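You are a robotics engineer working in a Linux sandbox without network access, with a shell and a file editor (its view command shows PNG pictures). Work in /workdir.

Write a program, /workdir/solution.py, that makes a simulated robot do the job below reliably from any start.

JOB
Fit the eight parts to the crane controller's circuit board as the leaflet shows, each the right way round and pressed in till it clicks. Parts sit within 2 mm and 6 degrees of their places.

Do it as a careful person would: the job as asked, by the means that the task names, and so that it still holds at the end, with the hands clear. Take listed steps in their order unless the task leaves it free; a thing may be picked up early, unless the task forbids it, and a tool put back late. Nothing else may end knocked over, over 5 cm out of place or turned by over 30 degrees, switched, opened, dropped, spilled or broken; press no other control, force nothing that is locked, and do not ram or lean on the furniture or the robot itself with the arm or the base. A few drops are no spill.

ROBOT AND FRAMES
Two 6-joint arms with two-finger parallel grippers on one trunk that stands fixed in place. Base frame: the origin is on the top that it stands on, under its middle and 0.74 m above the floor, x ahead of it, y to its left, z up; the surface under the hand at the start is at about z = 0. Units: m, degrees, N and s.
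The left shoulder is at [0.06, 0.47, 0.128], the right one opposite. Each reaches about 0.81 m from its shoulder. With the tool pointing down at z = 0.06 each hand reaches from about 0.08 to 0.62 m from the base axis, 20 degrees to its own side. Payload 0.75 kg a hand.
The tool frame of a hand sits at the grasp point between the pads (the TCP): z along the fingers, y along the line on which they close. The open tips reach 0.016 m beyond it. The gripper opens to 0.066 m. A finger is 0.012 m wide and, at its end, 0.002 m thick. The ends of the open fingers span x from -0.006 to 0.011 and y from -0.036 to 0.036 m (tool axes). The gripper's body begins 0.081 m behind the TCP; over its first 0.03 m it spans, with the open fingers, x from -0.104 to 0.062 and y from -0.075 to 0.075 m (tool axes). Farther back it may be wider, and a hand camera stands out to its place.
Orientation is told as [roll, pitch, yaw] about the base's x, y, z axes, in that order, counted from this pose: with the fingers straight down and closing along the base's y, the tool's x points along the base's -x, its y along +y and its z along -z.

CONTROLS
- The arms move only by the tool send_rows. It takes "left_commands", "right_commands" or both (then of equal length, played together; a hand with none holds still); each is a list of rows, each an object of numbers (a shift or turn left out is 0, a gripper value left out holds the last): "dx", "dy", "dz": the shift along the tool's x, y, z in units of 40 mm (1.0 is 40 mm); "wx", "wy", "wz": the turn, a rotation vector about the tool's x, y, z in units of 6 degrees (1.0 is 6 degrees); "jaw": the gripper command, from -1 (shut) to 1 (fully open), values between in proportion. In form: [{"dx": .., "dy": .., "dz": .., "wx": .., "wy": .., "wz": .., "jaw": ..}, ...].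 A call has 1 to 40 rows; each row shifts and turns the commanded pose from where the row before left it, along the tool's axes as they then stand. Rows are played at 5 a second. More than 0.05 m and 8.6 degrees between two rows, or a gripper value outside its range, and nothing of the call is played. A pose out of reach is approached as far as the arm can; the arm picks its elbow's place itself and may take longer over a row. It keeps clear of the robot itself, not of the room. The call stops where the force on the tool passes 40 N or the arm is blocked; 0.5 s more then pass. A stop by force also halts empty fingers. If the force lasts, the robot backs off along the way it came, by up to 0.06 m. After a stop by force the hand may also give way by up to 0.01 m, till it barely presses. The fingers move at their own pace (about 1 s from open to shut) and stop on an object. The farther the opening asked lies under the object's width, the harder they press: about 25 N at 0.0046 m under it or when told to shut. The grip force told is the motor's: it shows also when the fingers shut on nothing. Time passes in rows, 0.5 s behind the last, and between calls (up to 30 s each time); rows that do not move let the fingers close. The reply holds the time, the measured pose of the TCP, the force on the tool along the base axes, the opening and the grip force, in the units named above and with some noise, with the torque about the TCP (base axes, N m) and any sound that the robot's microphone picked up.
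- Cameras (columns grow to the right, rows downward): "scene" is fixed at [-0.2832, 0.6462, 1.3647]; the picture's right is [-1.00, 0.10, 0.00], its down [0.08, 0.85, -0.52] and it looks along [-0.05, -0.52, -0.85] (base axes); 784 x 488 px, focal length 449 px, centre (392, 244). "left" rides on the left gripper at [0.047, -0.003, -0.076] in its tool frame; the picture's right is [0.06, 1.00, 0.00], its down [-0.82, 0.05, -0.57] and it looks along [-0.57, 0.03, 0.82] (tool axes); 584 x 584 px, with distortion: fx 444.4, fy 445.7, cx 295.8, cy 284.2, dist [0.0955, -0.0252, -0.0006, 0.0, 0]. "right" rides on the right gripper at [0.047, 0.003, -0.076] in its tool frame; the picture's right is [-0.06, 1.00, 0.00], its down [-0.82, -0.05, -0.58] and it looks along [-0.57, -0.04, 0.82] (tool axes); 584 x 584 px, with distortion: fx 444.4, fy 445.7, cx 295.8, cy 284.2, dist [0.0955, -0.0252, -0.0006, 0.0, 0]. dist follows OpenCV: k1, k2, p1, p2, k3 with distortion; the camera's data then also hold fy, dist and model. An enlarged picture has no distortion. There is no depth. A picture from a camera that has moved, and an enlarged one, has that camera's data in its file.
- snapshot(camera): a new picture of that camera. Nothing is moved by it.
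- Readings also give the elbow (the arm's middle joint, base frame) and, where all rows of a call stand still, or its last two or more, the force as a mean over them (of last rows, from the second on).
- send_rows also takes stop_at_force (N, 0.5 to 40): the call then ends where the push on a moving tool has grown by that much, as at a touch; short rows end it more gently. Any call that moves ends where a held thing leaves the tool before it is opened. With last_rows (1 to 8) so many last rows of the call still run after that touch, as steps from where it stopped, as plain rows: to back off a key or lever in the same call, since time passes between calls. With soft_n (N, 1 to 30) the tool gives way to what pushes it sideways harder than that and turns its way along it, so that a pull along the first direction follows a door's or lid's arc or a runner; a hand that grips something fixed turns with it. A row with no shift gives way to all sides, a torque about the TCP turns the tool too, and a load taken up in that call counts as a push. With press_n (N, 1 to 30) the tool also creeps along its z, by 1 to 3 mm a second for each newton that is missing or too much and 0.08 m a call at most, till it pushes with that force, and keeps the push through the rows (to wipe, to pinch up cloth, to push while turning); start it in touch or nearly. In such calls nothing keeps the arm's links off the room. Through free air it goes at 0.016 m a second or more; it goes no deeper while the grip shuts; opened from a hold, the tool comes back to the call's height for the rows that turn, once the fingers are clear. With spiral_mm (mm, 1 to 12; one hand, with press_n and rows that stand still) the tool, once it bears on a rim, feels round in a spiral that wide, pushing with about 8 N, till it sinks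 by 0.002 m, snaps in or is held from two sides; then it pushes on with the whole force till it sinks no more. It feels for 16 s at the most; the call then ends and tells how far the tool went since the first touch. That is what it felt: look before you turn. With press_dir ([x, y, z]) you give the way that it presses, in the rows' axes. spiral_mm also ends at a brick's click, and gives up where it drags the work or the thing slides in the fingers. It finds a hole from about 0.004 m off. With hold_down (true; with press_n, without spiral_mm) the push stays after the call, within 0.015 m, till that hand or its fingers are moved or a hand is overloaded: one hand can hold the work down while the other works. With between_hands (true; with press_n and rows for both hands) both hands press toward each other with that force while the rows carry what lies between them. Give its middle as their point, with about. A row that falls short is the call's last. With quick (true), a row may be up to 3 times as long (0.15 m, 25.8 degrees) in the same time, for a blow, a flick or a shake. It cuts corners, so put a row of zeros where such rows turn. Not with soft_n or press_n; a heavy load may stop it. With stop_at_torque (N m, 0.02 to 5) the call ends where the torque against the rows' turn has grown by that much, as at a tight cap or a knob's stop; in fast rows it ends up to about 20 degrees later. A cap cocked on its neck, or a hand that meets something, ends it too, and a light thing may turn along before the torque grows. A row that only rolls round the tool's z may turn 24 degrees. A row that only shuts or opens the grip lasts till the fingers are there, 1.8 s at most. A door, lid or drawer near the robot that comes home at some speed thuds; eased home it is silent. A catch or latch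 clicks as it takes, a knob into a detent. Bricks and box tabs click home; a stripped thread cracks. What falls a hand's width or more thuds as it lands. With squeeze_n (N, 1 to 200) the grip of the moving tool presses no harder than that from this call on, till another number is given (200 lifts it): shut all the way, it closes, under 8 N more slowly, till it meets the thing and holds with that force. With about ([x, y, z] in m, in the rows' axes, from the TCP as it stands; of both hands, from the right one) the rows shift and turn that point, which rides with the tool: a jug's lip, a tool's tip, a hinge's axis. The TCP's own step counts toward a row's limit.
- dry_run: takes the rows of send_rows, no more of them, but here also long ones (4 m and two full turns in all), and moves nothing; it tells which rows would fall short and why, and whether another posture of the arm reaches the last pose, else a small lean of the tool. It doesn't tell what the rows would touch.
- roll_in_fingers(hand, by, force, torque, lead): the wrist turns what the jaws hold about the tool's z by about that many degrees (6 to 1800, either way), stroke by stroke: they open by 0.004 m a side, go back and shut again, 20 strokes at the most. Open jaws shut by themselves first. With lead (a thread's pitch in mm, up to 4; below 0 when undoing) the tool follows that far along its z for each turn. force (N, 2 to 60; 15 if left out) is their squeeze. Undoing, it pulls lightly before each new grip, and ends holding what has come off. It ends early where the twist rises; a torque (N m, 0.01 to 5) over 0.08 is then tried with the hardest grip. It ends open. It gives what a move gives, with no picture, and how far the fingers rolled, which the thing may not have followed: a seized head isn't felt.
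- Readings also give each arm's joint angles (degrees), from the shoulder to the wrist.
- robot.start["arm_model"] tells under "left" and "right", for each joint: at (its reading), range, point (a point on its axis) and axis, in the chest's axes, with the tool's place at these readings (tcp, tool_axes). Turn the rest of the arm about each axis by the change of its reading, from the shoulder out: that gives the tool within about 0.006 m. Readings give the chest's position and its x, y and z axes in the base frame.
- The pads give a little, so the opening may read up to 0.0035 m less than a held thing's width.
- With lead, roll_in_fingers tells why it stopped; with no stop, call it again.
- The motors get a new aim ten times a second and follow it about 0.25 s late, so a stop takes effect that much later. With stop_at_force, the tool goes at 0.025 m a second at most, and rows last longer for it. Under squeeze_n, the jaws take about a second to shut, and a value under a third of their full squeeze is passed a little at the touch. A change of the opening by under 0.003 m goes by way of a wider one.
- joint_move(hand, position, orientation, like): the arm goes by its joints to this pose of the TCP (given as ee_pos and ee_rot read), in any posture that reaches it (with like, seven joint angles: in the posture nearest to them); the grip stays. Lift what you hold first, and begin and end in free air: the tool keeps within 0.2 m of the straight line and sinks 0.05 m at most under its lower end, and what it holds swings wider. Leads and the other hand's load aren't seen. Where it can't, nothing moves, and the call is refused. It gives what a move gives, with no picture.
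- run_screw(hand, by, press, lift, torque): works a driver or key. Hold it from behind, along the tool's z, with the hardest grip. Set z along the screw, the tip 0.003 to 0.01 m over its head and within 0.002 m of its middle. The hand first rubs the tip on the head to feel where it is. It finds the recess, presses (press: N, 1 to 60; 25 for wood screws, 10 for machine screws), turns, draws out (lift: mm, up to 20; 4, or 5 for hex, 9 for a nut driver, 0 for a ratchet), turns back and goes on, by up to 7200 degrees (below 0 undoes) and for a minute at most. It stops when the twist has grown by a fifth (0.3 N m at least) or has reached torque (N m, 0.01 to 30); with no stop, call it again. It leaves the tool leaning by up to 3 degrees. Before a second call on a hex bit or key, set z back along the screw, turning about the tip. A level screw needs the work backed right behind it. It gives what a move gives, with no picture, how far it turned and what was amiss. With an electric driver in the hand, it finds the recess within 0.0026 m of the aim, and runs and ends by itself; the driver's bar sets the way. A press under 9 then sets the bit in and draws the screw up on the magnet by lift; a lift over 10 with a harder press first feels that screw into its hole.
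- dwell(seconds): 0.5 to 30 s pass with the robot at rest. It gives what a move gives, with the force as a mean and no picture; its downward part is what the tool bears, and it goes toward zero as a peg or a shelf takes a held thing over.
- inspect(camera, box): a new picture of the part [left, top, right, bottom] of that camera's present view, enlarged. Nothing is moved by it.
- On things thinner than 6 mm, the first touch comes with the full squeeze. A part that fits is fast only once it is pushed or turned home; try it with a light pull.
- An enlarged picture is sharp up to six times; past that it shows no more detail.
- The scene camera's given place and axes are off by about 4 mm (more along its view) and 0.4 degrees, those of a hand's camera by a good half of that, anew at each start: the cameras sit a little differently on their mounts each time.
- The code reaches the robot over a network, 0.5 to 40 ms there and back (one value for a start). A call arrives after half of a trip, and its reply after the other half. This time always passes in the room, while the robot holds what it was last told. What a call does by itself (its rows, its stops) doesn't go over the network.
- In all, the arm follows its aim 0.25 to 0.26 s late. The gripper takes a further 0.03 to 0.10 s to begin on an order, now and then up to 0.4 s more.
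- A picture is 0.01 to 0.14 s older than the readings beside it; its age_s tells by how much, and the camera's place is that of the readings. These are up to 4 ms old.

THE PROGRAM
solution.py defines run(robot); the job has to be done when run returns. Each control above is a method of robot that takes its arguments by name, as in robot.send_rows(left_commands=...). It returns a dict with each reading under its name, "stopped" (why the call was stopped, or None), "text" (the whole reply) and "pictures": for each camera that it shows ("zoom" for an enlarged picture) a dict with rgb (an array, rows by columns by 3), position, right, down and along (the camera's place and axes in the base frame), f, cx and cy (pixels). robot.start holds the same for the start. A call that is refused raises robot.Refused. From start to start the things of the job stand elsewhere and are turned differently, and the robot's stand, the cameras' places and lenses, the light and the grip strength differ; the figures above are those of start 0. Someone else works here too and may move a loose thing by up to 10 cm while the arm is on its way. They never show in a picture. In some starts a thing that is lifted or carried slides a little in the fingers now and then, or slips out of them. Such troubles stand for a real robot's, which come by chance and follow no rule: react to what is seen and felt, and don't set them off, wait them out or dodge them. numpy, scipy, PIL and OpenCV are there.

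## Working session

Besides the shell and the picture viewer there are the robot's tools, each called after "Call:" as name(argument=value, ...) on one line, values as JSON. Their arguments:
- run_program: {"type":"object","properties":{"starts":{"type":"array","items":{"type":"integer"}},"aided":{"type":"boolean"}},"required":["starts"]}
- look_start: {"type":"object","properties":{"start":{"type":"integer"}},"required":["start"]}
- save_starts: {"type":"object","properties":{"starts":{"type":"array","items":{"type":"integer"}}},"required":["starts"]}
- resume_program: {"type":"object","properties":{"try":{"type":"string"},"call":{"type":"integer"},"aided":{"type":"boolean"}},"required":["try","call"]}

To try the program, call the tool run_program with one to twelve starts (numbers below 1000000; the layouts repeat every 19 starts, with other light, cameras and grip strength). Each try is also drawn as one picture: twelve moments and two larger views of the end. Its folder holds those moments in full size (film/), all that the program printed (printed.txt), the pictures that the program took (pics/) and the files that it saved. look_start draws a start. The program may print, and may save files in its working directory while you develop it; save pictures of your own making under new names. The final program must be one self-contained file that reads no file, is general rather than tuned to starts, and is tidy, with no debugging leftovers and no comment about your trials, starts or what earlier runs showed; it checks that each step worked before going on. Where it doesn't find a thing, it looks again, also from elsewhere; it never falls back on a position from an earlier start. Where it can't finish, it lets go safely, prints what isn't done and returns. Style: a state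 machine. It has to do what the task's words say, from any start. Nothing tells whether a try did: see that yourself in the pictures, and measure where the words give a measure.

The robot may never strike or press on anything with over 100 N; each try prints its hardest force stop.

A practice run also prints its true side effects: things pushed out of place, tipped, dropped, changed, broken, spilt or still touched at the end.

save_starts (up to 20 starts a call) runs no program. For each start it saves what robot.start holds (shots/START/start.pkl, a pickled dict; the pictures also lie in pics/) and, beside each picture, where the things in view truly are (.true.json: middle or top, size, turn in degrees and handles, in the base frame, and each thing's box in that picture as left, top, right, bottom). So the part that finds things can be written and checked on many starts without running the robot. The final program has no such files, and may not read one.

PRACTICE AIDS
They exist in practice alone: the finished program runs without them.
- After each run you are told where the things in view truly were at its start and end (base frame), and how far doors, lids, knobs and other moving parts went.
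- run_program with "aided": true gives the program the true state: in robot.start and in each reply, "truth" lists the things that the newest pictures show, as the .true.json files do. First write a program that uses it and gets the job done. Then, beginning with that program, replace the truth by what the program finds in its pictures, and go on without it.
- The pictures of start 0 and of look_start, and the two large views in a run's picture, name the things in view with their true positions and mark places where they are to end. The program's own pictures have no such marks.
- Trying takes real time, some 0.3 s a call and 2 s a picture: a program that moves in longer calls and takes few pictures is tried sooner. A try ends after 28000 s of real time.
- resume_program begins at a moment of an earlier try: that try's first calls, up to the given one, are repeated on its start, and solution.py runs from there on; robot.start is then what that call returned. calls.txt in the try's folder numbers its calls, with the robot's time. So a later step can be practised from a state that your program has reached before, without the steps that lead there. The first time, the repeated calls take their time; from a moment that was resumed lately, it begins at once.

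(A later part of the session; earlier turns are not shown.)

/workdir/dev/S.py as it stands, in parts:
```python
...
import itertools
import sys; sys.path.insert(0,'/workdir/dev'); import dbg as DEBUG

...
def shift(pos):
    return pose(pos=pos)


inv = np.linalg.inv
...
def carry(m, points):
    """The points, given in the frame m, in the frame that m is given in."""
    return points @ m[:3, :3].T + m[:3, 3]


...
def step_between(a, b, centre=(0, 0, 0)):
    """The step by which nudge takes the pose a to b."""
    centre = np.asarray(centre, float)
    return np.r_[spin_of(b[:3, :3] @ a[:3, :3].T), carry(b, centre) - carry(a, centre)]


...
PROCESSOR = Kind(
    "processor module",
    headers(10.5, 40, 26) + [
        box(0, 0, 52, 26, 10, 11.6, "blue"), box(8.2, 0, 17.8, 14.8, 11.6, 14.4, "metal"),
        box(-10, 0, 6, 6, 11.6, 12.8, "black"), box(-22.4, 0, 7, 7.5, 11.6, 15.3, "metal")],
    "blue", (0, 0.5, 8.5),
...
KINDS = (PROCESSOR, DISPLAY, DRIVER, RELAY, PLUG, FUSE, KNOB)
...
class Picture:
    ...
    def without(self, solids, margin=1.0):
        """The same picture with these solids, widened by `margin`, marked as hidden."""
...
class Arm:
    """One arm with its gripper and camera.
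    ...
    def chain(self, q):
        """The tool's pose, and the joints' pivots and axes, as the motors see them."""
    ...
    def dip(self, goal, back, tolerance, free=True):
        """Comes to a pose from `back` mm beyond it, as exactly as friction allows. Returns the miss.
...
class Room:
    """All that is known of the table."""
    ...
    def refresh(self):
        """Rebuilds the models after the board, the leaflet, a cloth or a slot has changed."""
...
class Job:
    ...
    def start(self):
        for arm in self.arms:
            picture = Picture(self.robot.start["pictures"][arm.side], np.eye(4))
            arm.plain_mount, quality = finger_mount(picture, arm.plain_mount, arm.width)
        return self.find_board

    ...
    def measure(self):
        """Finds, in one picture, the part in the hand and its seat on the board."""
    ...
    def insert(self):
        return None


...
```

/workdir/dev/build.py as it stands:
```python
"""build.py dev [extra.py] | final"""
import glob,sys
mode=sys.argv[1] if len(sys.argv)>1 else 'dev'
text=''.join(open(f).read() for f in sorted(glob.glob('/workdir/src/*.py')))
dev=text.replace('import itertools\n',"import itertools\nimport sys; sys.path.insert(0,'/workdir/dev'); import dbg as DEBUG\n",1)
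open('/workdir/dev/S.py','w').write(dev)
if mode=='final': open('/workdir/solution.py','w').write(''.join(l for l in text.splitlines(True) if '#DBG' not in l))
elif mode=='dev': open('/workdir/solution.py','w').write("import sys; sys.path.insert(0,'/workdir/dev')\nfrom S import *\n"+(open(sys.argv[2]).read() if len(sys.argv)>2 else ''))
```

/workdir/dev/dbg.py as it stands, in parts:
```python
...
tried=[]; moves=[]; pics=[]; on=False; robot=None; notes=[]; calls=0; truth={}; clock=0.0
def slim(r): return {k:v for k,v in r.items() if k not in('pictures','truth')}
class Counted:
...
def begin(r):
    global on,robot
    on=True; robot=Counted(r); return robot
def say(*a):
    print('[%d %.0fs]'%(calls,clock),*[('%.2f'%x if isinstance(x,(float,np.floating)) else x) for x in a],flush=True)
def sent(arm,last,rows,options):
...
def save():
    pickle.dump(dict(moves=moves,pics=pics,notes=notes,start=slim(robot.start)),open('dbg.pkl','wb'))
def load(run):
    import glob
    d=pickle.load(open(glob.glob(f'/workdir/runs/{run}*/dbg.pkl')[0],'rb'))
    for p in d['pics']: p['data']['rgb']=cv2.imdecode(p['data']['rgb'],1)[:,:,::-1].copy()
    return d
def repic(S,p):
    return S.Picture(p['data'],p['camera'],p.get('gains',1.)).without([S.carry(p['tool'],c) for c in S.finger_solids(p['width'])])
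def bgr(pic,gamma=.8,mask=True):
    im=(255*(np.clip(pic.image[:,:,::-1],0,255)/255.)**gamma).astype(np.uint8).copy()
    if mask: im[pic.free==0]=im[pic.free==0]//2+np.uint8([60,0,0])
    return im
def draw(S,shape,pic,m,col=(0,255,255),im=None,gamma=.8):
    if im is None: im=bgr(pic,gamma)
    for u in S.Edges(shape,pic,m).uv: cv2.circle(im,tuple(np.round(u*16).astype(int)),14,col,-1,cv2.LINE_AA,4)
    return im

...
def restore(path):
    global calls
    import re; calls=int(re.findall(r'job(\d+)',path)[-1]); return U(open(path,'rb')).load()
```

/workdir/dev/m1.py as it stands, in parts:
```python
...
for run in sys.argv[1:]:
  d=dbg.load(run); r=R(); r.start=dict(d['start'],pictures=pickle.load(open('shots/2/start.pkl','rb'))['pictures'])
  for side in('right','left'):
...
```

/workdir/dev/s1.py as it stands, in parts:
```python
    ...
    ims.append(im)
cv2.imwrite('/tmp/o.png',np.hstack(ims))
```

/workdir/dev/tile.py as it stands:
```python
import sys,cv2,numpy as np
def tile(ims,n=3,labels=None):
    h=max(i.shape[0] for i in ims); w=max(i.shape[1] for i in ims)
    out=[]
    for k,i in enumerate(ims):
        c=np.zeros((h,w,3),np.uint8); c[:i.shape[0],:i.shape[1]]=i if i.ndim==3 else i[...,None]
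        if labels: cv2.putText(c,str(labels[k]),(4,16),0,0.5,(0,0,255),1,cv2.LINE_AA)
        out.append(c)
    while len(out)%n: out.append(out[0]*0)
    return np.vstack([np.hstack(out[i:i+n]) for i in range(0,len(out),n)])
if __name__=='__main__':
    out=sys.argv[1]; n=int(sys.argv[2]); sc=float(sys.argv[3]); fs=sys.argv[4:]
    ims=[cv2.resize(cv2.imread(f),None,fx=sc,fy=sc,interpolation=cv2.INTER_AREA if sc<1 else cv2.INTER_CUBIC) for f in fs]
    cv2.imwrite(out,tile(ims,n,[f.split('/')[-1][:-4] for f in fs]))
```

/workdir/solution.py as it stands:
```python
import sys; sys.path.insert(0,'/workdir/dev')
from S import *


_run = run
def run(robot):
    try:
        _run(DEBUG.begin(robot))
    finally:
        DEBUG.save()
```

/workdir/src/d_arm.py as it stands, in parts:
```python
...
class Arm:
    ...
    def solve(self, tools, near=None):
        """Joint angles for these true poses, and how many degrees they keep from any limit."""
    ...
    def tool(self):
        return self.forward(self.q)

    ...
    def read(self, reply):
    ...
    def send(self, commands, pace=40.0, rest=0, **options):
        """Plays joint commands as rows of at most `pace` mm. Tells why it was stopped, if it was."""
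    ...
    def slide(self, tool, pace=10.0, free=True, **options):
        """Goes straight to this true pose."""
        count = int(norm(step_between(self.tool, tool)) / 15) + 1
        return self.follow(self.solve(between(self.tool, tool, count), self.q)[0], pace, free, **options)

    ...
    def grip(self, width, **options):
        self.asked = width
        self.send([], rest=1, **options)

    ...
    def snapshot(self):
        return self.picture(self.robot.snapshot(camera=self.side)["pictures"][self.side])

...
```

Call:
run_program(starts=[2,4], aided=true)

```text
start 2: the program ran to its end; ended at 196 s after 100 calls; force stops 0; side effects: cb cpu is still touched; cb cpu does not stay where it was left; picture: runs/010_start2/film.png
truly, at the start (base frame, m): processor module middle [0.154, 0.052, 0.022], turned 14.0 degrees; motor driver middle [0.195, 0.198, 0.012], turned -4.0 degrees; motor driver middle [0.245, 0.152, 0.026], turned 153.0 degrees; relay middle [0.31, -0.224, 0.027], turned 121.0 degrees; terminal plug middle [0.33, -0.308, 0.025], turned -136.0 degrees; cartridge fuse middle [0.354, -0.007, 0.025], turned -50.0 degrees; speed knob middle [0.103, -0.23, 0.008], turned 166.0 degrees; controller circuit board middle [0.238, -0.085, 0.028], turned -90.0 degrees; circuit kit board middle [0.25, -0.085, 0.009], turned -90.0 degrees; circuit leaflet middle [0.524, -0.037, 0.133], turned -89.0 degrees; teal club t-shirt middle [0.351, 0.331, 0.038], its own corners (two of the hem, then the upper outer ends) [[0.269, 0.344, 0.002], [0.361, 0.358, 0.002], [0.37, 0.231, 0.001], [0.295, 0.407, 0.002]], the middle of its top edge [0.441, 0.272, 0.001], 16% lying open
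truly, at the end (base frame, m): processor module middle [0.212, -0.029, 0.048], turned -90.0 degrees; motor driver middle [0.195, 0.198, 0.012], turned -4.0 degrees; relay middle [0.31, -0.224, 0.027], turned 121.0 degrees; terminal plug middle [0.351, -0.256, 0.025], turned -143.0 degrees; speed knob middle [0.103, -0.23, 0.008], turned 166.0 degrees; controller circuit board middle [0.238, -0.085, 0.028], turned -90.0 degrees; circuit kit board middle [0.25, -0.085, 0.009], turned -90.0 degrees; circuit leaflet middle [0.524, -0.037, 0.133], turned -89.0 degrees; teal club t-shirt middle [0.354, -0.557, 0.035], its own corners (two of the hem, then the upper outer ends) [[0.38, -0.6, 0.001], [0.343, -0.56, 0.001], [0.379, -0.447, 0.001], [0.388, -0.527, 0.001]], the middle of its top edge [0.373, -0.533, 0.066], 16% lying open; teal club t-shirt middle [0.351, 0.331, 0.038], its own corners (two of the hem, then the upper outer ends) [[0.269, 0.344, 0.002], [0.361, 0.358, 0.002], [0.37, 0.231, 0.001], [0.295, 0.407, 0.002]], the middle of its top edge [0.441, 0.272, 0.001], 16% lying open; folded club t-shirt middle [0.04, -0.763, 0.031], turned -89.0 degrees
 558, 22, 0.74)] (array([ 309., -223.,   24.]), 121, 0, 'low 11.0') TRUE ('relay', array([ 310., -224.,   27.]), 121.0, 0)
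[59 97s] seen [('relay', 510, 14, 0.75)] (array([ 310., -224.,   25.]), 121, 0, 'low 11.3') TRUE ('relay', array([ 310., -224.,   27.]), 121.0, 0)
[61 104s] seen [('relay', 488, 14, 0.79)] (array([ 311., -223.,   25.]), 122, 0, 'low 11.6') TRUE ('relay', array([ 310., -224.,   27.]), 121.0, 0)
[61 104s] -- take_stock
[61 104s] -- examine
[65 112s] seen [('proces', 767, 369, 0.61)] (array([151.,  51.,  21.]), 15, 0, 'low 13.7') TRUE ('proces', array([154.,  52.,  22.]), 14.0, 0)
[65 112s] -- take_stock
[65 112s] -- examine
[69 120s] seen [('motor ', -86, 19, 0.23)] (array([356.,  -5.,  26.]), -38, 0, 'low 13.9') TRUE ('cartri', array([354.,  -7.,  25.]), -50.0, 0)
[71 124s] seen [('motor ', -125, 8, 0.21)] (array([357.,  -5.,  26.]), -39, 0, 'low 14.1') TRUE ('cartri', array([354.,  -7.,  25.]), -50.0, 0)
[73 133s] seen [('motor ', -200, 11, 0.2)] (array([364.,   1.,  16.]), -129, 0, 'low 4.2') TRUE ('cartri', array([354.,  -7.,  25.]), -50.0, 0)
[73 133s] -- take_stock
[73 133s] -- examine
[78 149s] seen [('displa', 339, 87, 0.59)] (array([ 84., 145.,  10.]), -61, 180, 'low -0.4') TRUE ('displa', array([ 89., 147.,  10.]), -61.0, 180)
[78 149s] -- take_stock
[78 149s] -- examine
[82 156s] seen [('motor ', 437, 43, 0.68), ('cartri', 61, 15, 0.5)] (array([191., 198.,  13.]), -4, 0, 'low 0.8') TRUE ('motor ', array([195., 198.,  12.]), -4.0, 0)
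[84 168s] seen [('motor ', 495, 65, 0.75), ('cartri', 26, 12, 0.43)] (array([192., 198.,  13.]), -4, 0, 'low 1.0') TRUE ('motor ', array([195., 198.,  12.]), -4.0, 0)
[84 168s] -- take_stock
[84 168s] -- examine
[88 177s] seen [('motor ', 471, 60, 0.77), None] (array([242., 151.,  28.]), 154, 0, 'low 15.7') TRUE ('motor ', array([245., 152.,  26.]), 153.0, 0)
[88 177s] -- take_stock
[88 177s] -- choose
[88 177s] plan processor module left fits width 26 41 slant 0 0
[88 177s] -- pick
[90 182s] relocated 0.56 [-0.04 -0.4   0.02  1.1  -0.45  0.8 ]
[92 185s] reach [-0.23  0.87 -1.61]
[94 188s] reach [-0.16  0.31  0.68]
[95 189s] gripped 25.10 26
[97 191s] held 0.48 309 [-0.25 -0.13  0.16  0.01 -0.16 -0.37]
[97 191s] -- line_up
[99 196s] hover [-0.03  0.03  0.14 -0.22  0.83  2.04]
[100 196s] held 0.46 307 [-0.12 -0.46  0.04 -0.03 -0.02  0.07]
[100 196s] board 0.63 707 [ 0.15  0.02  0.02 -0.42  0.07 -0.38] part off seat [-0.63 -0.11  0.08  0.17  0.73 16.1 ]
[100 196s] checkpoint 100
[100 196s] -- insert

start 4: the program ran to its end; ended at 439 s after 216 calls; force stops 0; side effects: cb cpu is still touched; picture: runs/010_start4/film.png
truly, at the start (base frame, m): processor module middle [0.327, 0.238, 0.008], turned -178.0 degrees; display module middle [0.091, 0.001, 0.024], turned 70.0 degrees; motor driver middle [0.296, 0.048, 0.026], turned 55.0 degrees; motor driver middle [0.082, -0.117, 0.026], turned -39.0 degrees; relay middle [0.097, -0.314, 0.014], turned -148.0 degrees; terminal plug middle [0.162, -0.28, 0.025], turned 178.0 degrees; circuit leaflet middle [0.474, -0.035, 0.133], turned -90.0 degrees; controller circuit board middle [0.188, -0.035, 0.028], turned -90.0 degrees; circuit kit board middle [0.2, -0.035, 0.009], turned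 -90.0 degrees; teal club t-shirt middle [0.304, -0.507, 0.035], its own corners (two of the hem, then the upper outer ends) [[0.33, -0.55, 0.001], [0.293, -0.51, 0.001], [0.329, -0.397, 0.001], [0.338, -0.477, 0.001]], the middle of its top edge [0.323, -0.483, 0.066], 16% lying open; teal club t-shirt middle [0.301, 0.381, 0.038], its own corners (two of the hem, then the upper outer ends) [[0.219, 0.394, 0.002], [0.311, 0.408, 0.002], [0.32, 0.281, 0.001], [0.245, 0.457, 0.002]], the middle of its top edge [0.391, 0.322, 0.001], 16% lying open
truly, at the end (base frame, m): processor module middle [0.161, 0.021, 0.047], turned -90.0 degrees; display module middle [0.091, 0.001, 0.024], turned 70.0 degrees; motor driver middle [0.296, 0.048, 0.026], turned 55.0 degrees; motor driver middle [0.082, -0.117, 0.026], turned -39.0 degrees; relay middle [0.01, -0.323, 0.014], turned -154.0 degrees; terminal plug middle [0.162, -0.28, 0.025], turned 178.0 degrees; cartridge fuse middle [0.222, -0.321, 0.011], turned -27.0 degrees; controller circuit board middle [0.188, -0.035, 0.028], turned -90.0 degrees; circuit kit board middle [0.2, -0.035, 0.009], turned -90.0 degrees; teal club t-shirt middle [0.304, -0.507, 0.035], its own corners (two of the hem, then the upper outer ends) [[0.33, -0.55, 0.001], [0.293, -0.51, 0.001], [0.329, -0.397, 0.001], [0.338, -0.477, 0.001]], the middle of its top edge [0.323, -0.483, 0.065], 16% lying open; circuit leaflet middle [0.474, -0.035, 0.133], turned -90.0 degrees; teal club t-shirt middle [0.302, 0.381, 0.037], its own corners (two of the hem, then the upper outer ends) [[0.219, 0.394, 0.002], [0.311, 0.408, 0.002], [0.32, 0.281, 0.001], [0.245, 0.457, 0.002]], the middle of its top edge [0.391, 0.322, 0.001], 17% lying open; folded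 club t-shirt middle [-0.01, -0.713, 0.031], turned -89.0 degrees; folded club t-shirt middle [-0.002, -0.708, 0.01], turned -91.0 degrees
0)
[166 342s] seen [None] None TRUE ('motor ', array([296.,  48.,  26.]), 55.0, 0)
[166 342s] -- take_stock
[166 342s] -- examine
[171 354s] seen [('displa', -241, 11, 0.2)] (array([ 273., -447.,   16.]), -10, 119, 'low -2.0') TRUE ('cartri', array([ 222., -321.,   11.]), -27.0, 0)
[173 357s] seen [('displa', -332, 10, 0.18)] (array([ 276., -451.,   10.]), 90, 122, 'low -10.1') TRUE ('cartri', array([ 222., -321.,   11.]), -27.0, 0)
[175 366s] seen [None] None TRUE ('cartri', array([ 222., -321.,   11.]), -27.0, 0)
[175 366s] -- take_stock
[175 366s] -- examine
[179 376s] seen [('displa', -166, 9, 0.23)] (array([ 349., -446.,   15.]), 89, 133, 'low -3.6') TRUE ('cartri', array([ 222., -321.,   11.]), -27.0, 0)
[181 379s] seen [('displa', -111, 9, 0.25)] (array([ 350., -451.,   12.]), -93, 129, 'low -6.0') TRUE ('cartri', array([ 222., -321.,   11.]), -27.0, 0)
[183 384s] seen [('displa', -121, 5, 0.26)] (array([ 351., -444.,   20.]), 89, 133, 'low 1.3') TRUE ('cartri', array([ 222., -321.,   11.]), -27.0, 0)
[183 384s] -- take_stock
[183 384s] -- examine
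[188 397s] seen [None] None TRUE ('proces', array([327., 238.,   8.]), -178.0, 0)
[190 403s] seen [None] None TRUE ('proces', array([327., 238.,   8.]), -178.0, 0)
[190 403s] -- take_stock
[190 403s] -- choose
[190 403s] plan processor module left down at [234. 162.  14.] rest 0 width 52 66.00 slant 0 0
[190 403s] -- pick
[192 406s] relocated 0.52 [ 0.89 -0.25  0.   -0.   -0.04 -0.25]
[194 408s] reach [-0.06 -0.09 -0.4 ]
[195 410s] gripped 51.30 52
[197 412s] held 0.52 418 [ 0.1  -0.2   0.14 -0.06 -0.12 -0.37]
[197 412s] -- put_down
[199 416s] down [-0.11 -0.1  -0.37 -0.78 -0.74  3.08] [ 0.7 -0.1 11.8]
[201 420s] -- take_stock
[201 420s] -- examine
[205 424s] seen [('proces', 1038, 407, 0.65)] (array([233., 161.,  21.]), -90, 0, 'low 13.5') TRUE ('proces', array([228., 162.,  22.]), -91.0, 0)
[205 424s] -- take_stock
[205 424s] -- choose
[205 424s] plan processor module left fits width 26 41 slant 0 0
[205 424s] -- pick
[207 428s] relocated 0.56 [ 0.1  -0.23  0.09 -0.12  0.14  0.56]
[209 431s] reach [-0.2   0.19  1.23]
[210 432s] gripped 25.10 26
[212 434s] held 0.49 309 [ 0.12 -0.38  0.27 -0.15  0.    0.16]
[212 434s] -- line_up
[215 439s] hover [ 0.1  -0.08  0.34 -0.73  0.53  0.29]
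[216 439s] held 0.41 304 [-0.23 -0.67  0.12  0.22  0.   -0.36]
[216 439s] board 0.58 704 [ 0.04 -0.01  0.02  0.15  0.07  0.17] part off seat [-0.61 -0.29  0.2  -0.87  0.69 14.23]
[216 439s] checkpoint 216
[216 439s] -- insert
```

```bash
cd /workdir; python - <<'E'
s=open('dev/dbg.py').read()
s=s.replace("for x in a],flush=True)","for x in a],file=open('log.txt','a'))")
open('dev/dbg.py','w').write(s)
E
tail -3 runs/010_start2/calls.txt; ls runs/010_start2
cat > dev/x_ins.py <<'E'


def run(robot):
    t=robot.start['time']; robot=DEBUG.begin(robot)
    job=DEBUG.restore('/workdir/runs/010_start2/job100.pkl' if t<300 else '/workdir/runs/010_start4/job216.pkl')
    arm,slot=job.plan.arm,job.slot
    def rep(tag): DEBUG.say(tag,'part off seat',step_between(job.seat,arm.tool@job.held),'F',arm.force,'w',arm.width,arm.reply['stopped'],[l for l in arm.reply['text'].split('\n') if not l.startswith(('left_','right_','chest','time'))])
    try:
        goal=shift((slot.mouth-4)*Z)@job.seat@inv(job.held)
        arm.dip(goal,30*Z,0.35,False); rep('dip'); job.measure()
        for k in range(6):
            arm.send([arm.command+arm.solve(shift(-3*Z)@arm.tool,arm.q)[0]-arm.q]); rep('push')
            if arm.force[2]>30: break
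        job.measure()
        arm.grip(job.plan.width+10); rep('open')
        arm.slide(shift(40*Z)@arm.tool); rep('up'); arm.snapshot()
    finally: DEBUG.save()
E
python dev/build.py dev dev/x_ins.py
```

```text
98 194.3 s send_rows
99 195.6 s send_rows
100 195.6 s snapshot
calls.txt
dbg.pkl
film
film.png
job100.pkl
pics
printed.txt
solution.py
```

Call:
resume_program(try="010_start2", call=100, aided=true)

```text
start 2: the program ran to its end; ended at 209 s after 14 calls; force stops 0; side effects: none; picture: runs/011_start2/film.png
truly, at the start (base frame, m): processor module middle [0.154, 0.052, 0.022], turned 14.0 degrees; motor driver middle [0.195, 0.198, 0.012], turned -4.0 degrees; motor driver middle [0.245, 0.152, 0.026], turned 153.0 degrees; relay middle [0.31, -0.224, 0.027], turned 121.0 degrees; terminal plug middle [0.33, -0.308, 0.025], turned -136.0 degrees; cartridge fuse middle [0.354, -0.007, 0.025], turned -50.0 degrees; speed knob middle [0.103, -0.23, 0.008], turned 166.0 degrees; controller circuit board middle [0.238, -0.085, 0.028], turned -90.0 degrees; circuit kit board middle [0.25, -0.085, 0.009], turned -90.0 degrees; circuit leaflet middle [0.524, -0.037, 0.133], turned -89.0 degrees; teal club t-shirt middle [0.351, 0.331, 0.038], its own corners (two of the hem, then the upper outer ends) [[0.269, 0.344, 0.002], [0.361, 0.358, 0.002], [0.37, 0.231, 0.001], [0.295, 0.407, 0.002]], the middle of its top edge [0.441, 0.272, 0.001], 16% lying open
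truly, at the end (base frame, m): processor module middle [0.212, -0.031, 0.035], turned -90.0 degrees; motor driver middle [0.195, 0.198, 0.012], turned -4.0 degrees; motor driver middle [0.245, 0.152, 0.026], turned 153.0 degrees; relay middle [0.31, -0.224, 0.027], turned 121.0 degrees; terminal plug middle [0.351, -0.256, 0.025], turned -143.0 degrees; speed knob middle [0.103, -0.23, 0.008], turned 166.0 degrees; controller circuit board middle [0.238, -0.086, 0.028], turned -90.0 degrees; circuit kit board middle [0.25, -0.085, 0.009], turned -90.0 degrees; circuit leaflet middle [0.524, -0.037, 0.133], turned -89.0 degrees; teal club t-shirt middle [0.354, -0.557, 0.035], its own corners (two of the hem, then the upper outer ends) [[0.38, -0.6, 0.001], [0.343, -0.56, 0.001], [0.379, -0.447, 0.001], [0.388, -0.527, 0.001]], the middle of its top edge [0.373, -0.533, 0.066], 16% lying open; teal club t-shirt middle [0.351, 0.331, 0.038], its own corners (two of the hem, then the upper outer ends) [[0.269, 0.344, 0.002], [0.361, 0.358, 0.002], [0.37, 0.231, 0.001], [0.295, 0.407, 0.002]], the middle of its top edge [0.441, 0.272, 0.001], 16% lying open; folded club t-shirt middle [0.04, -0.763, 0.031], turned -89.0 degrees
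```

```bash
cd /workdir; cat runs/011*/log.txt
```

```text
[103 199s] dip part off seat [-0.24 -0.1  -0.05  0.02  0.53  6.56] F [ 0.7 -3.1  8.2] w 25.60 None ["left joints allow a turn about the tool's z of: [150.0, -190.0]"]
[104 199s] held 0.44 308 [-0.35  0.11 -0.   -0.01  0.05 -0.03]
[104 199s] board 0.63 673 [ 0.1   0.1  -0.07 -0.4   0.13 -0.31] part off seat [-0.07 -0.54  0.05  0.05  0.46  6.52]
[105 201s] push part off seat [-0.28 -0.53  0.03 -0.07 -0.31  4.97] F [-0.8  0.3 10.5] w 25.60 None ["left joints allow a turn about the tool's z of: [150.0, -190.0]"]
[106 202s] push part off seat [-0.38 -0.63  0.03 -0.05 -0.35  3.86] F [ 0.9 -2.7 13.1] w 25.60 None ["left joints allow a turn about the tool's z of: [150.0, -190.0]"]
[107 202s] push part off seat [-0.48 -0.63  0.01  0.12 -0.48  2.14] F [ 0.5 -2.1 14.3] w 25.60 None ["left joints allow a turn about the tool's z of: [150.0, -190.0]", 'heard: snap']
[108 203s] push part off seat [-0.48 -0.63  0.01  0.12 -0.48  2.04] F [ 1.6 -3.  16.8] w 25.60 None ["left joints allow a turn about the tool's z of: [150.0, -190.0]"]
[109 204s] push part off seat [-0.68 -0.72  0.01  0.25 -0.66  2.01] F [ 0.7 -0.1 20.1] w 25.60 None ["left joints allow a turn about the tool's z of: [150.0, -190.0]"]
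[110 204s] push part off seat [-0.78 -0.72  0.01  0.25 -1.    1.98] F [-0.7  2.  22.5] w 25.60 None ["left joints allow a turn about the tool's z of: [150.0, -190.0]"]
[111 204s] held 0.45 308 [-0.16  0.22 -0.01  0.13  0.02 -0.2 ]
[111 204s] board 0.63 653 [ 0.15  0.09 -0.1  -0.23 -0.54 -0.41] part off seat [-0.6  -0.86  0.04  0.08 -0.2   2.28]
[112 207s] open part off seat [-0.6  -0.87  0.14  0.48  0.1   2.68] F [-1.5  3.2 -0.8] w 36.20 None ["left joints allow a turn about the tool's z of: [150.0, -190.0]"]
[113 209s] up part off seat [ 0.02 -0.71  0.15  0.57  0.87 37.93] F [-0.5  0.1 -5.2] w 36.20 None ["left joints allow a turn about the tool's z of: [150.0, -190.0]"]
```

```bash
cd /workdir; python - <<'E'
import sys; sys.path.insert(0,'dev')
import dbg,pickle,S
from S import *
from tile import tile
class R: pass
d0=dbg.load('010_start2'); r=R(); r.start=dict(d0['start'],pictures=pickle.load(open('shots/2/start.pkl','rb'))['pictures']); a=Arm(r,'left')
d=dbg.load('011_start2')
for m in d['moves']: print(m['call'],m['n'],a.chain(m['cmd'])[0][:3,3],a.chain(m['q'])[0][:3,3],m['cmd']-m['q'],m['r']['left_ft_force'],m['r']['time'])
print(d['moves'][-2]['r']['text']); print({k:v for k,v in d['moves'][-6]['r'].items() if k[:4] not in('left','righ','text')})
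ims=[]; room=Room()
for dd,idx in((d0,[-3,-2,-1]),(d,[0,1,2])):
  for i in idx:
    i%=len(dd['pics']); pic=dbg.repic(S,dd['pics'][i]); im=dbg.bgr(pic)
    for n in dd['notes']:
        if n['pic']==i and n['tag']=='part': dbg.draw(S,PROCESSOR,pic,n['pose'],im=im); held=n['pose']
        if n['pic']==i and n['tag']=='hover': dbg.draw(S,room.board_shape,pic.without([carry(held,PROCESSOR.hull)]),n['pose'],(255,0,255),im=im)
    ims.append(cv2.resize(im,(584,584)))
cv2.imwrite('/tmp/o.png',tile(ims,3))
E
```

```text
101 2 [206.84 -46.59  95.97] [205.8 -41.1  82. ] [ 0.05 -1.02 -0.81  0.02 -0.41  0.06] [-0.4, 0.6, -0.7] 196.8
102 4 [203.4  -46.31  95.74] [205.2 -41.1  81.3] [ 0.38 -0.99 -0.98 -0.09  0.09 -0.  ] [1.3, -4.0, 0.1] 198.1
103 4 [206.14 -43.87  54.25] [205.2 -40.1  53.4] [-0.02  0.32 -0.73  0.11 -0.24 -0.01] [0.7, -3.1, 8.2] 199.4
105 1 [206.18 -43.89  51.25] [205.1 -40.8  51.9] [-0.03  0.42 -0.61  0.05 -0.26  0.01] [-0.8, 0.3, 10.5] 200.8
106 1 [206.21 -43.91  48.25] [205.1 -40.8  50.8] [-0.06  0.63 -0.62  0.11 -0.34 -0.02] [0.9, -2.7, 13.1] 201.5
107 1 [206.24 -43.92  45.24] [205.3 -40.9  49.1] [-0.03  0.75 -0.58  0.08 -0.4   0.03] [0.5, -2.1, 14.3] 202.2
108 1 [206.26 -43.92  42.24] [205.3 -40.9  49. ] [-0.03  0.92 -0.33  0.08 -0.83  0.03] [1.6, -3.0, 16.8] 202.9
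109 1 [206.28 -43.9   39.24] [205.4 -41.   49. ] [-0.04  1.25 -0.33  0.11 -0.94  0.02] [0.7, -0.1, 20.1] 203.6
110 1 [206.3  -43.86  36.24] [205.4 -41.3  49. ] [-0.04  1.44 -0.08  0.08 -1.27  0.03] [-0.7, 2.0, 22.5] 204.3
112 1 [206.3  -43.86  36.24] [205.8 -41.   49.4] [ 0.01  1.5  -0.12  0.09 -1.3  -0.02] [-1.5, 3.2, -0.8] 206.7
113 9 [207.16 -46.73 110.51] [205.6 -40.3  84.5] [ 0.02 -2.07 -1.24  0.03 -0.1   0.01] [-0.5, 0.1, -5.2] 209.0
time: 206.7
left_ee_pos: [0.2058, -0.041, 0.0494]
left_ee_rot: [-0.8, -2.9, -90.1]
left_ft_force: [-1.5, 3.2, -0.8]
left_mean force: [-1.07, 2.75, -0.76]
left_moment: [-0.09, -0.07, -0.03]
left_gripper_width: 0.0362
left_grip_force: 0.0
left_joint angles: [73.5, 38.3, 0.0, 66.7, 1.7, 72.5, -17.2]
left_elbow: [0.1249, 0.2476, 0.3244]
right_ee_pos: [0.1901, -0.397, 0.2491]
right_ee_rot: [4.1, 2.8, -2.8]
right_ft_force: [-0.1, -0.1, 0.4]
right_mean force: [0.29, -0.05, 0.22]
right_moment: [0.0, -0.01, -0.02]
right_gripper_width: 0.066
right_grip_force: 0.0
right_joint angles: [22.7, -39.4, 0.0, 119.7, 5.1, 100.5, 26.4]
right_elbow: [-0.0739, -0.5251, 0.3963]
left joints allow a turn about the tool's z of: [150.0, -190.0]
chest position: [0.0001, 0.0002, 0.128]
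chest axes: [[1.0, 0.0, 0.0], [0.0, 1.0, 0.0], [0.0, 0.0, 1.0]]
{'stopped': None, 'time': 202.2, 'chest position': [0.0001, 0.0002, 0.128], 'chest axes': [[1.0, 0.0, 0.0001], [0.0, 1.0, 0.0], [-0.0001, 0.0, 1.0]], 'heard': 'snap'}
```

View /tmp/o.png

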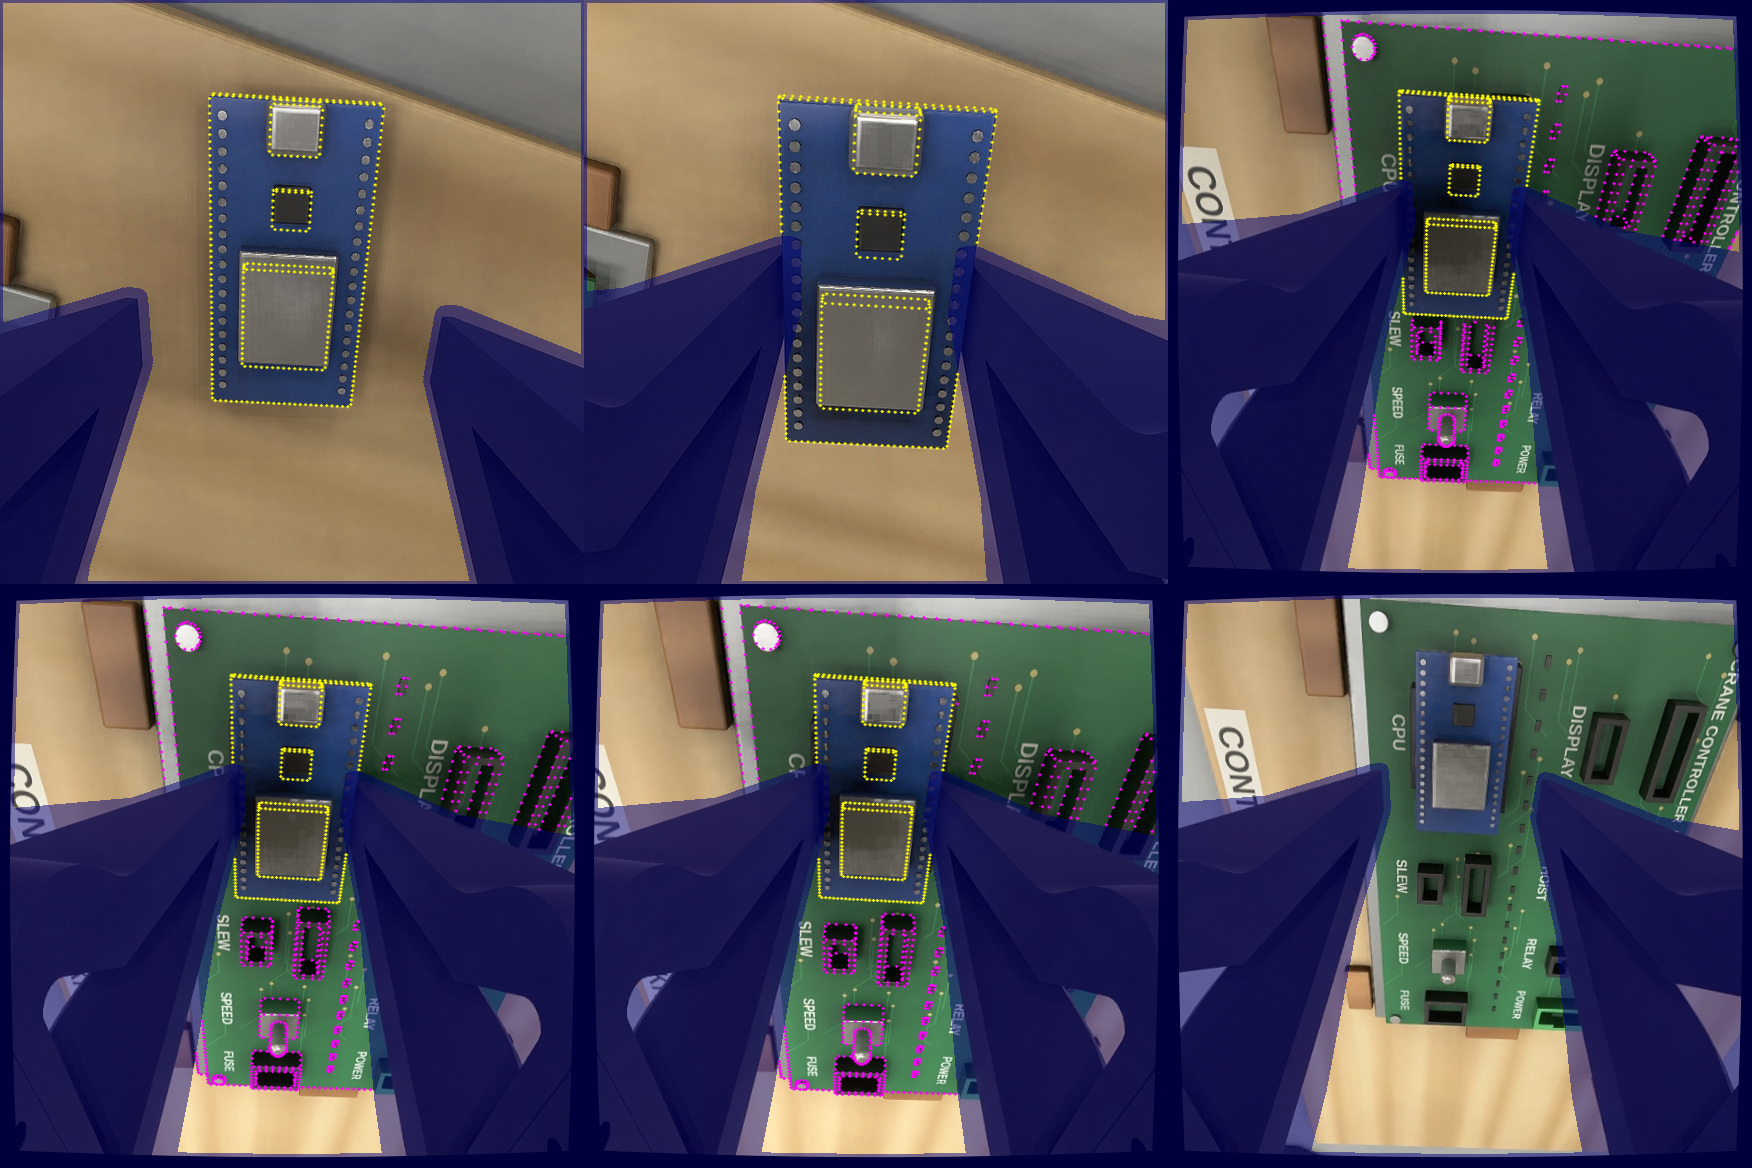

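```bash
cd /workdir; head -c 5500 runs/010_start4/printed.txt | grep -v -- '-- ' | cut -c1-420; grep -E 'right 7|left 6|cand' runs/010_start2/printed.txt | cut -c1-600
```

```text
[15 27s] right 7 [ 0.01  0.29  0.3  -0.49 -2.59  0.53  0.06 -0.25  0.    0.    0.    0.22 -0.24  0.04 -0.12] [1.01 1.   0.98] [197.35 -35.86  24.6 ]
[28 54s] left 6 [-0.73 -0.38 -0.03  1.98 -1.33  1.16  0.09  0.28  0.01  0.07  1.15  0.1  -0.06 -0.06 -0.02] [0.99 1.   1.  ] [193.94 -36.04  24.6 ]
[45 79s] candidates [('green', array([ 170., -278.,   25.]), np.float64(0.43)), ('red', array([300.,  52.,  25.]), np.float64(0.39)), ('blue', array([345., 238.,  11.]), np.float64(0.35)), ('red', array([  95., -122.,   25.]), np.float64(0.27)), ('yellow', array([  35., -175.,   11.]), np.float64(0.17)), ('orange', array([ 105., -318.,   11.]), np.float64(0.12)), ('black', array([ 90., -20.,  25.]), np.float64(0.08))
[49 86s] seen [None] None TRUE ('termin', array([ 162., -280.,   25.]), 178.0, 0)
[51 92s] seen [None] None TRUE ('termin', array([ 162., -280.,   25.]), 178.0, 0)
[55 96s] seen [('termin', 531, 199, 0.78)] (array([ 169., -281.,   24.]), 178, 0, 'low 12.8') TRUE ('termin', array([ 162., -280.,   25.]), 178.0, 0)
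[59 103s] seen [('cartri', 350, 198, 0.81)] (array([ 228., -321.,    7.]), -27, 0, 'low -3.8') TRUE ('cartri', array([ 222., -321.,   11.]), -27.0, 0)
[63 110s] seen [('relay', -97, 9, 0.32)] (array([  32., -161.,    5.]), -117, 137, 'low -12.5') TRUE ('speed ', array([  26., -160.,    8.]), -42.0, 0)
[65 114s] seen [('relay', -77, 0, 0.29)] (array([  32., -163.,    4.]), -100, 132, 'low -14.8') TRUE ('speed ', array([  26., -160.,    8.]), -42.0, 0)
[67 121s] seen [('relay', -111, 6, 0.3)] (array([  34., -163.,    3.]), -80, 139, 'low -14.7') TRUE ('speed ', array([  26., -160.,    8.]), -42.0, 0)
[71 128s] seen [None] None TRUE ('termin', array([ 162., -280.,   25.]), 178.0, 0)
[73 131s] seen [None] None TRUE ('termin', array([ 162., -280.,   25.]), 178.0, 0)
[77 136s] seen [('relay', -159, 26, 0.27), ('speed ', 260, 171, 0.8)] (array([  33., -162.,    9.]), 78, 0, 'low 1.9') TRUE ('speed ', array([  26., -160.,    8.]), -42.0, 0)
[81 146s] seen [('motor ', 401, 30, 0.71)] (array([  88., -118.,   24.]), -39, 0, 'low 12.2') TRUE ('motor ', array([  82., -117.,   26.]), -39.0, 0)
[83 150s] seen [('motor ', 433, 47, 0.73)] (array([  89., -118.,   25.]), -39, 0, 'low 12.9') TRUE ('motor ', array([  82., -117.,   26.]), -39.0, 0)
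[87 160s] seen [('displa', -15, 18, 0.42)] (array([97.,  2., 15.]), 74, 48, 'low -1.3') TRUE ('displa', array([91.,  1., 24.]), 70.0, 0)
[89 168s] seen [('displa', -68, 5, 0.37)] (array([96., -1., 15.]), 31, 48, 'low -4.3') TRUE ('displa', array([91.,  1., 24.]), 70.0, 0)
[91 176s] seen [('displa', -41, 4, 0.4)] (array([95., -1., 12.]), -154, 122, 'low -7.4') TRUE ('displa', array([91.,  1., 24.]), 70.0, 0)
[95 184s] seen [('displa', -3, 9, 0.45)] (array([96., -1., 11.]), -117, 57, 'low -6.1') TRUE ('displa', array([91.,  1., 24.]), 70.0, 0)
[97 189s] seen [('displa', -19, 22, 0.38)] (array([100.,  -0.,  18.]), 90, 55, 'low -1.7') TRUE ('displa', array([91.,  1., 24.]), 70.0, 0)
[99 195s] seen [('displa', -28, 20, 0.35)] (array([98., -2., 17.]), 127, 50, 'low -1.3') TRUE ('displa', array([91.,  1., 24.]), 70.0, 0)
[103 202s] seen [('motor ', 416, 40, 0.72)] (array([303.,  48.,  25.]), 56, 0, 'low 12.6') TRUE ('motor ', array([296.,  48.,  26.]), 55.0, 0)
[105 209s] seen [('motor ', 493, 45, 0.75)] (array([301.,  49.,  26.]), 56, 0, 'low 13.5') TRUE ('motor ', array([296.,  48.,  26.]), 55.0, 0)
[107 218s] seen [('motor ', 568, 30, 0.78)] (array([302.,  48.,  25.]), 56, 0, 'low 13.0') TRUE ('motor ', array([296.,  48.,  26.]), 55.0, 0)
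[112 230s] seen [('displa', -81, 12, 0.38)] (array([235., 216.,  11.]), -86, 127, 'low -6.8') TRUE ('proces', array([327., 238.,   8.]), -178.0, 0)
[114 234s] seen [None] None TRUE ('proces', array([327., 238.,   8.]), -178.0, 0)
[118 241s] seen [('proces', 841, 309, 0.61)] (array([333., 238.,   8.]), -178, 0, 'low 0.4') TRUE ('proces', array([327., 238.,   8.]), -178.0, 0)
[123 258s] seen [('displa', -59, 4, 0.27)] (array([ 170., -447.,    4.]), 0, 65, 'low -11.5') TRUE ('cartri', array([ 222., -321.,   11.]), -27.0, 0)
[125 260s] seen [('displa', -71, 7, 0.23)] (array([ 149., -448.,  -32.]), 2, 66, 'low -47.2') TRUE ('cartri', array([ 222., -321.,   11.]), -27.0, 0)
[127 269s] seen [('displa', -139, 4, 0.16)] (array([ 122., -443.,  -74.]), -169, 129, 'low -91.9') TRUE ('cartri', array([ 222., -321.,   11.]), -27.0, 0)
[132 280s] seen [None] None TRUE ('proces', array([327., 238.,   8.]), -178.0, 0)
[134 284s] seen [None] None TRUE ('proces', array([327., 238.,   8.]), -178.0, 0)
[138 290s] seen [None] None TRUE ('proces
[15 25s] right 7 [ 0.13  0.17 -0.27 -4.69 -0.78 -0.87 -0.12  0.04  0.    0.    0.    0.16  0.09  0.15  0.23] [1.01 1.   0.98] [251.5  -92.55  24.6 ]
[28 46s] left 6 [-0.06  0.47 -0.34 -1.98  1.95  1.27  0.17  0.23  0.    0.19 -0.76  3.16 -0.12 -0.17  0.03] [1. 1. 1.] [236.96 -84.8   24.6 ]
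[45 69s] candidates [('orange', array([ 310., -222.,   25.]), np.float64(0.66)), ('green', array([ 330., -308.,   25.]), np.float64(0.48)), ('rose', array([350.,   0.,  25.]), np.float64(0.4)), ('rose', array([198., 202.,  11.]), np.float64(0.35)), ('red', array([235., 150.,  25.]), np.float64(0.34)), ('blue', array([140.,  45.,  25.]), np.float64(0.33)), ('black', array([ 75., 142.,  11.]), np.float64(0.3)), ('yellow', array([ 102., -240.,   11.]), np.float64(0.2)), ('green', array([198., -60.,  36.]), np.float64(0.09)), ('green', array([ 198., -108.,   36.]), np.float64(0.09))]
```

```bash
cd /workdir; cat > dev/show.py <<'E'
"""show.py run first last [step] : tiles pictures with their overlays"""
import sys; sys.path.insert(0,'/workdir/dev')
import dbg,S
from S import *
from tile import tile
K={k.name:k for k in KINDS}
d=dbg.load(sys.argv[1]); a,b=int(sys.argv[2]),int(sys.argv[3]); size=int(sys.argv[4]) if len(sys.argv)>4 else 400; ims=[]; lab=[]
for i,p in enumerate(d['pics']):
    if not a<=p['call']<=b: continue
    pic=dbg.repic(S,p); im=dbg.bgr(pic,.8,False); hull=[]
    for n in d['notes']:
        if n['pic']!=i: continue
        if n['tag']=='part': dbg.draw(S,K[n['kind']],pic,n['pose'],im=im); hull=[carry(n['pose'],K[n['kind']].hull)]
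        if n['tag']=='hover':
            room=Room()
            for s,f in zip(room.slots,n['filled']): s.filled=f
            room.refresh(); dbg.draw(S,room.board_shape,pic.without(hull),n['pose'],(255,0,255),im=im)
    ims.append(cv2.resize(im,(size,size),interpolation=cv2.INTER_AREA)); lab.append('%d %s'%(p['call'],p['side'][0]))
cv2.imwrite('/tmp/o.png',tile(ims,min(len(ims),1900//size),lab))
E
python dev/show.py 010_start4 28 75 310
```

```text
(no output)
```

View /tmp/o.png

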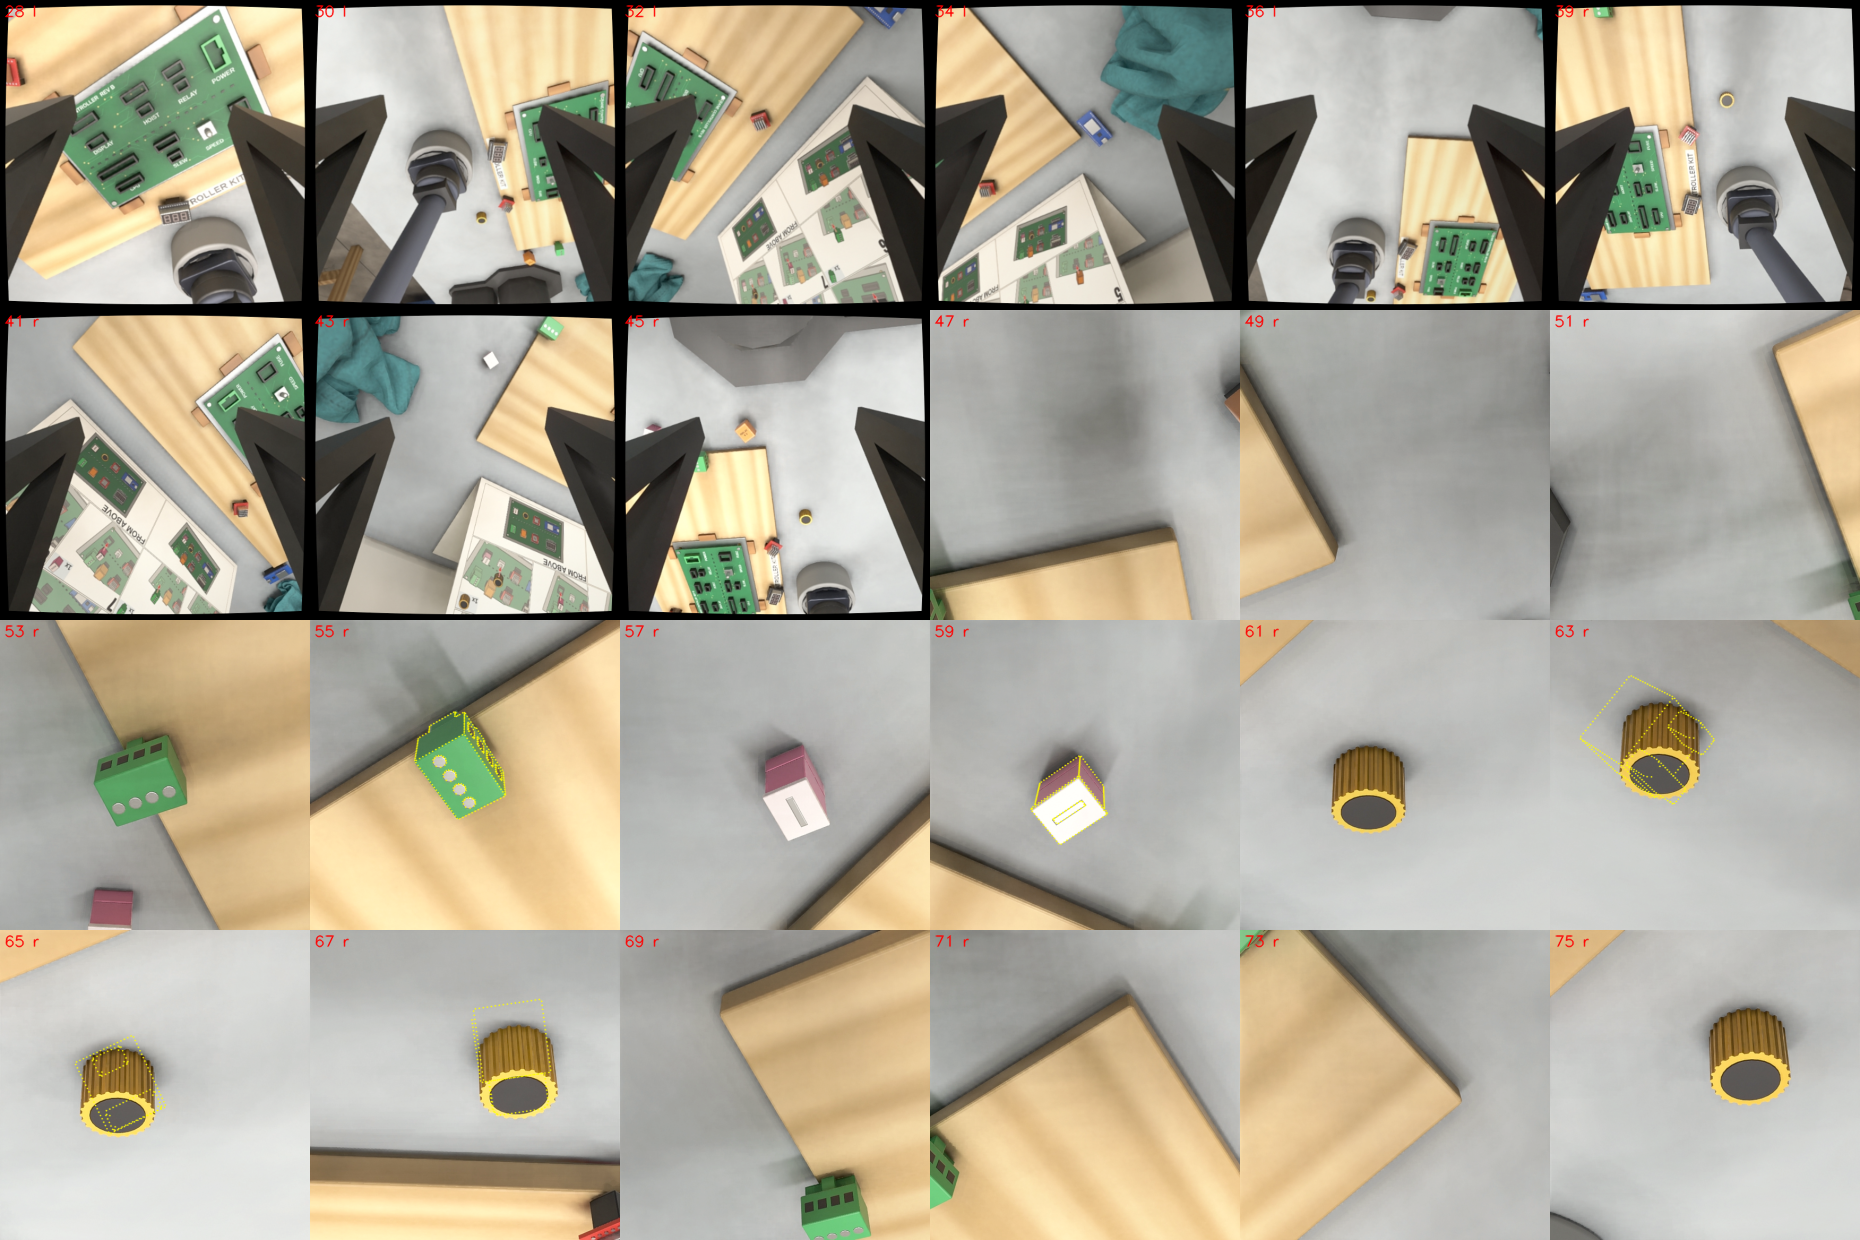

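```bash
cd /workdir; python dev/show.py 010_start4 84 105 380; cp /tmp/o.png /tmp/o2.png
```

```text
(no output)
```

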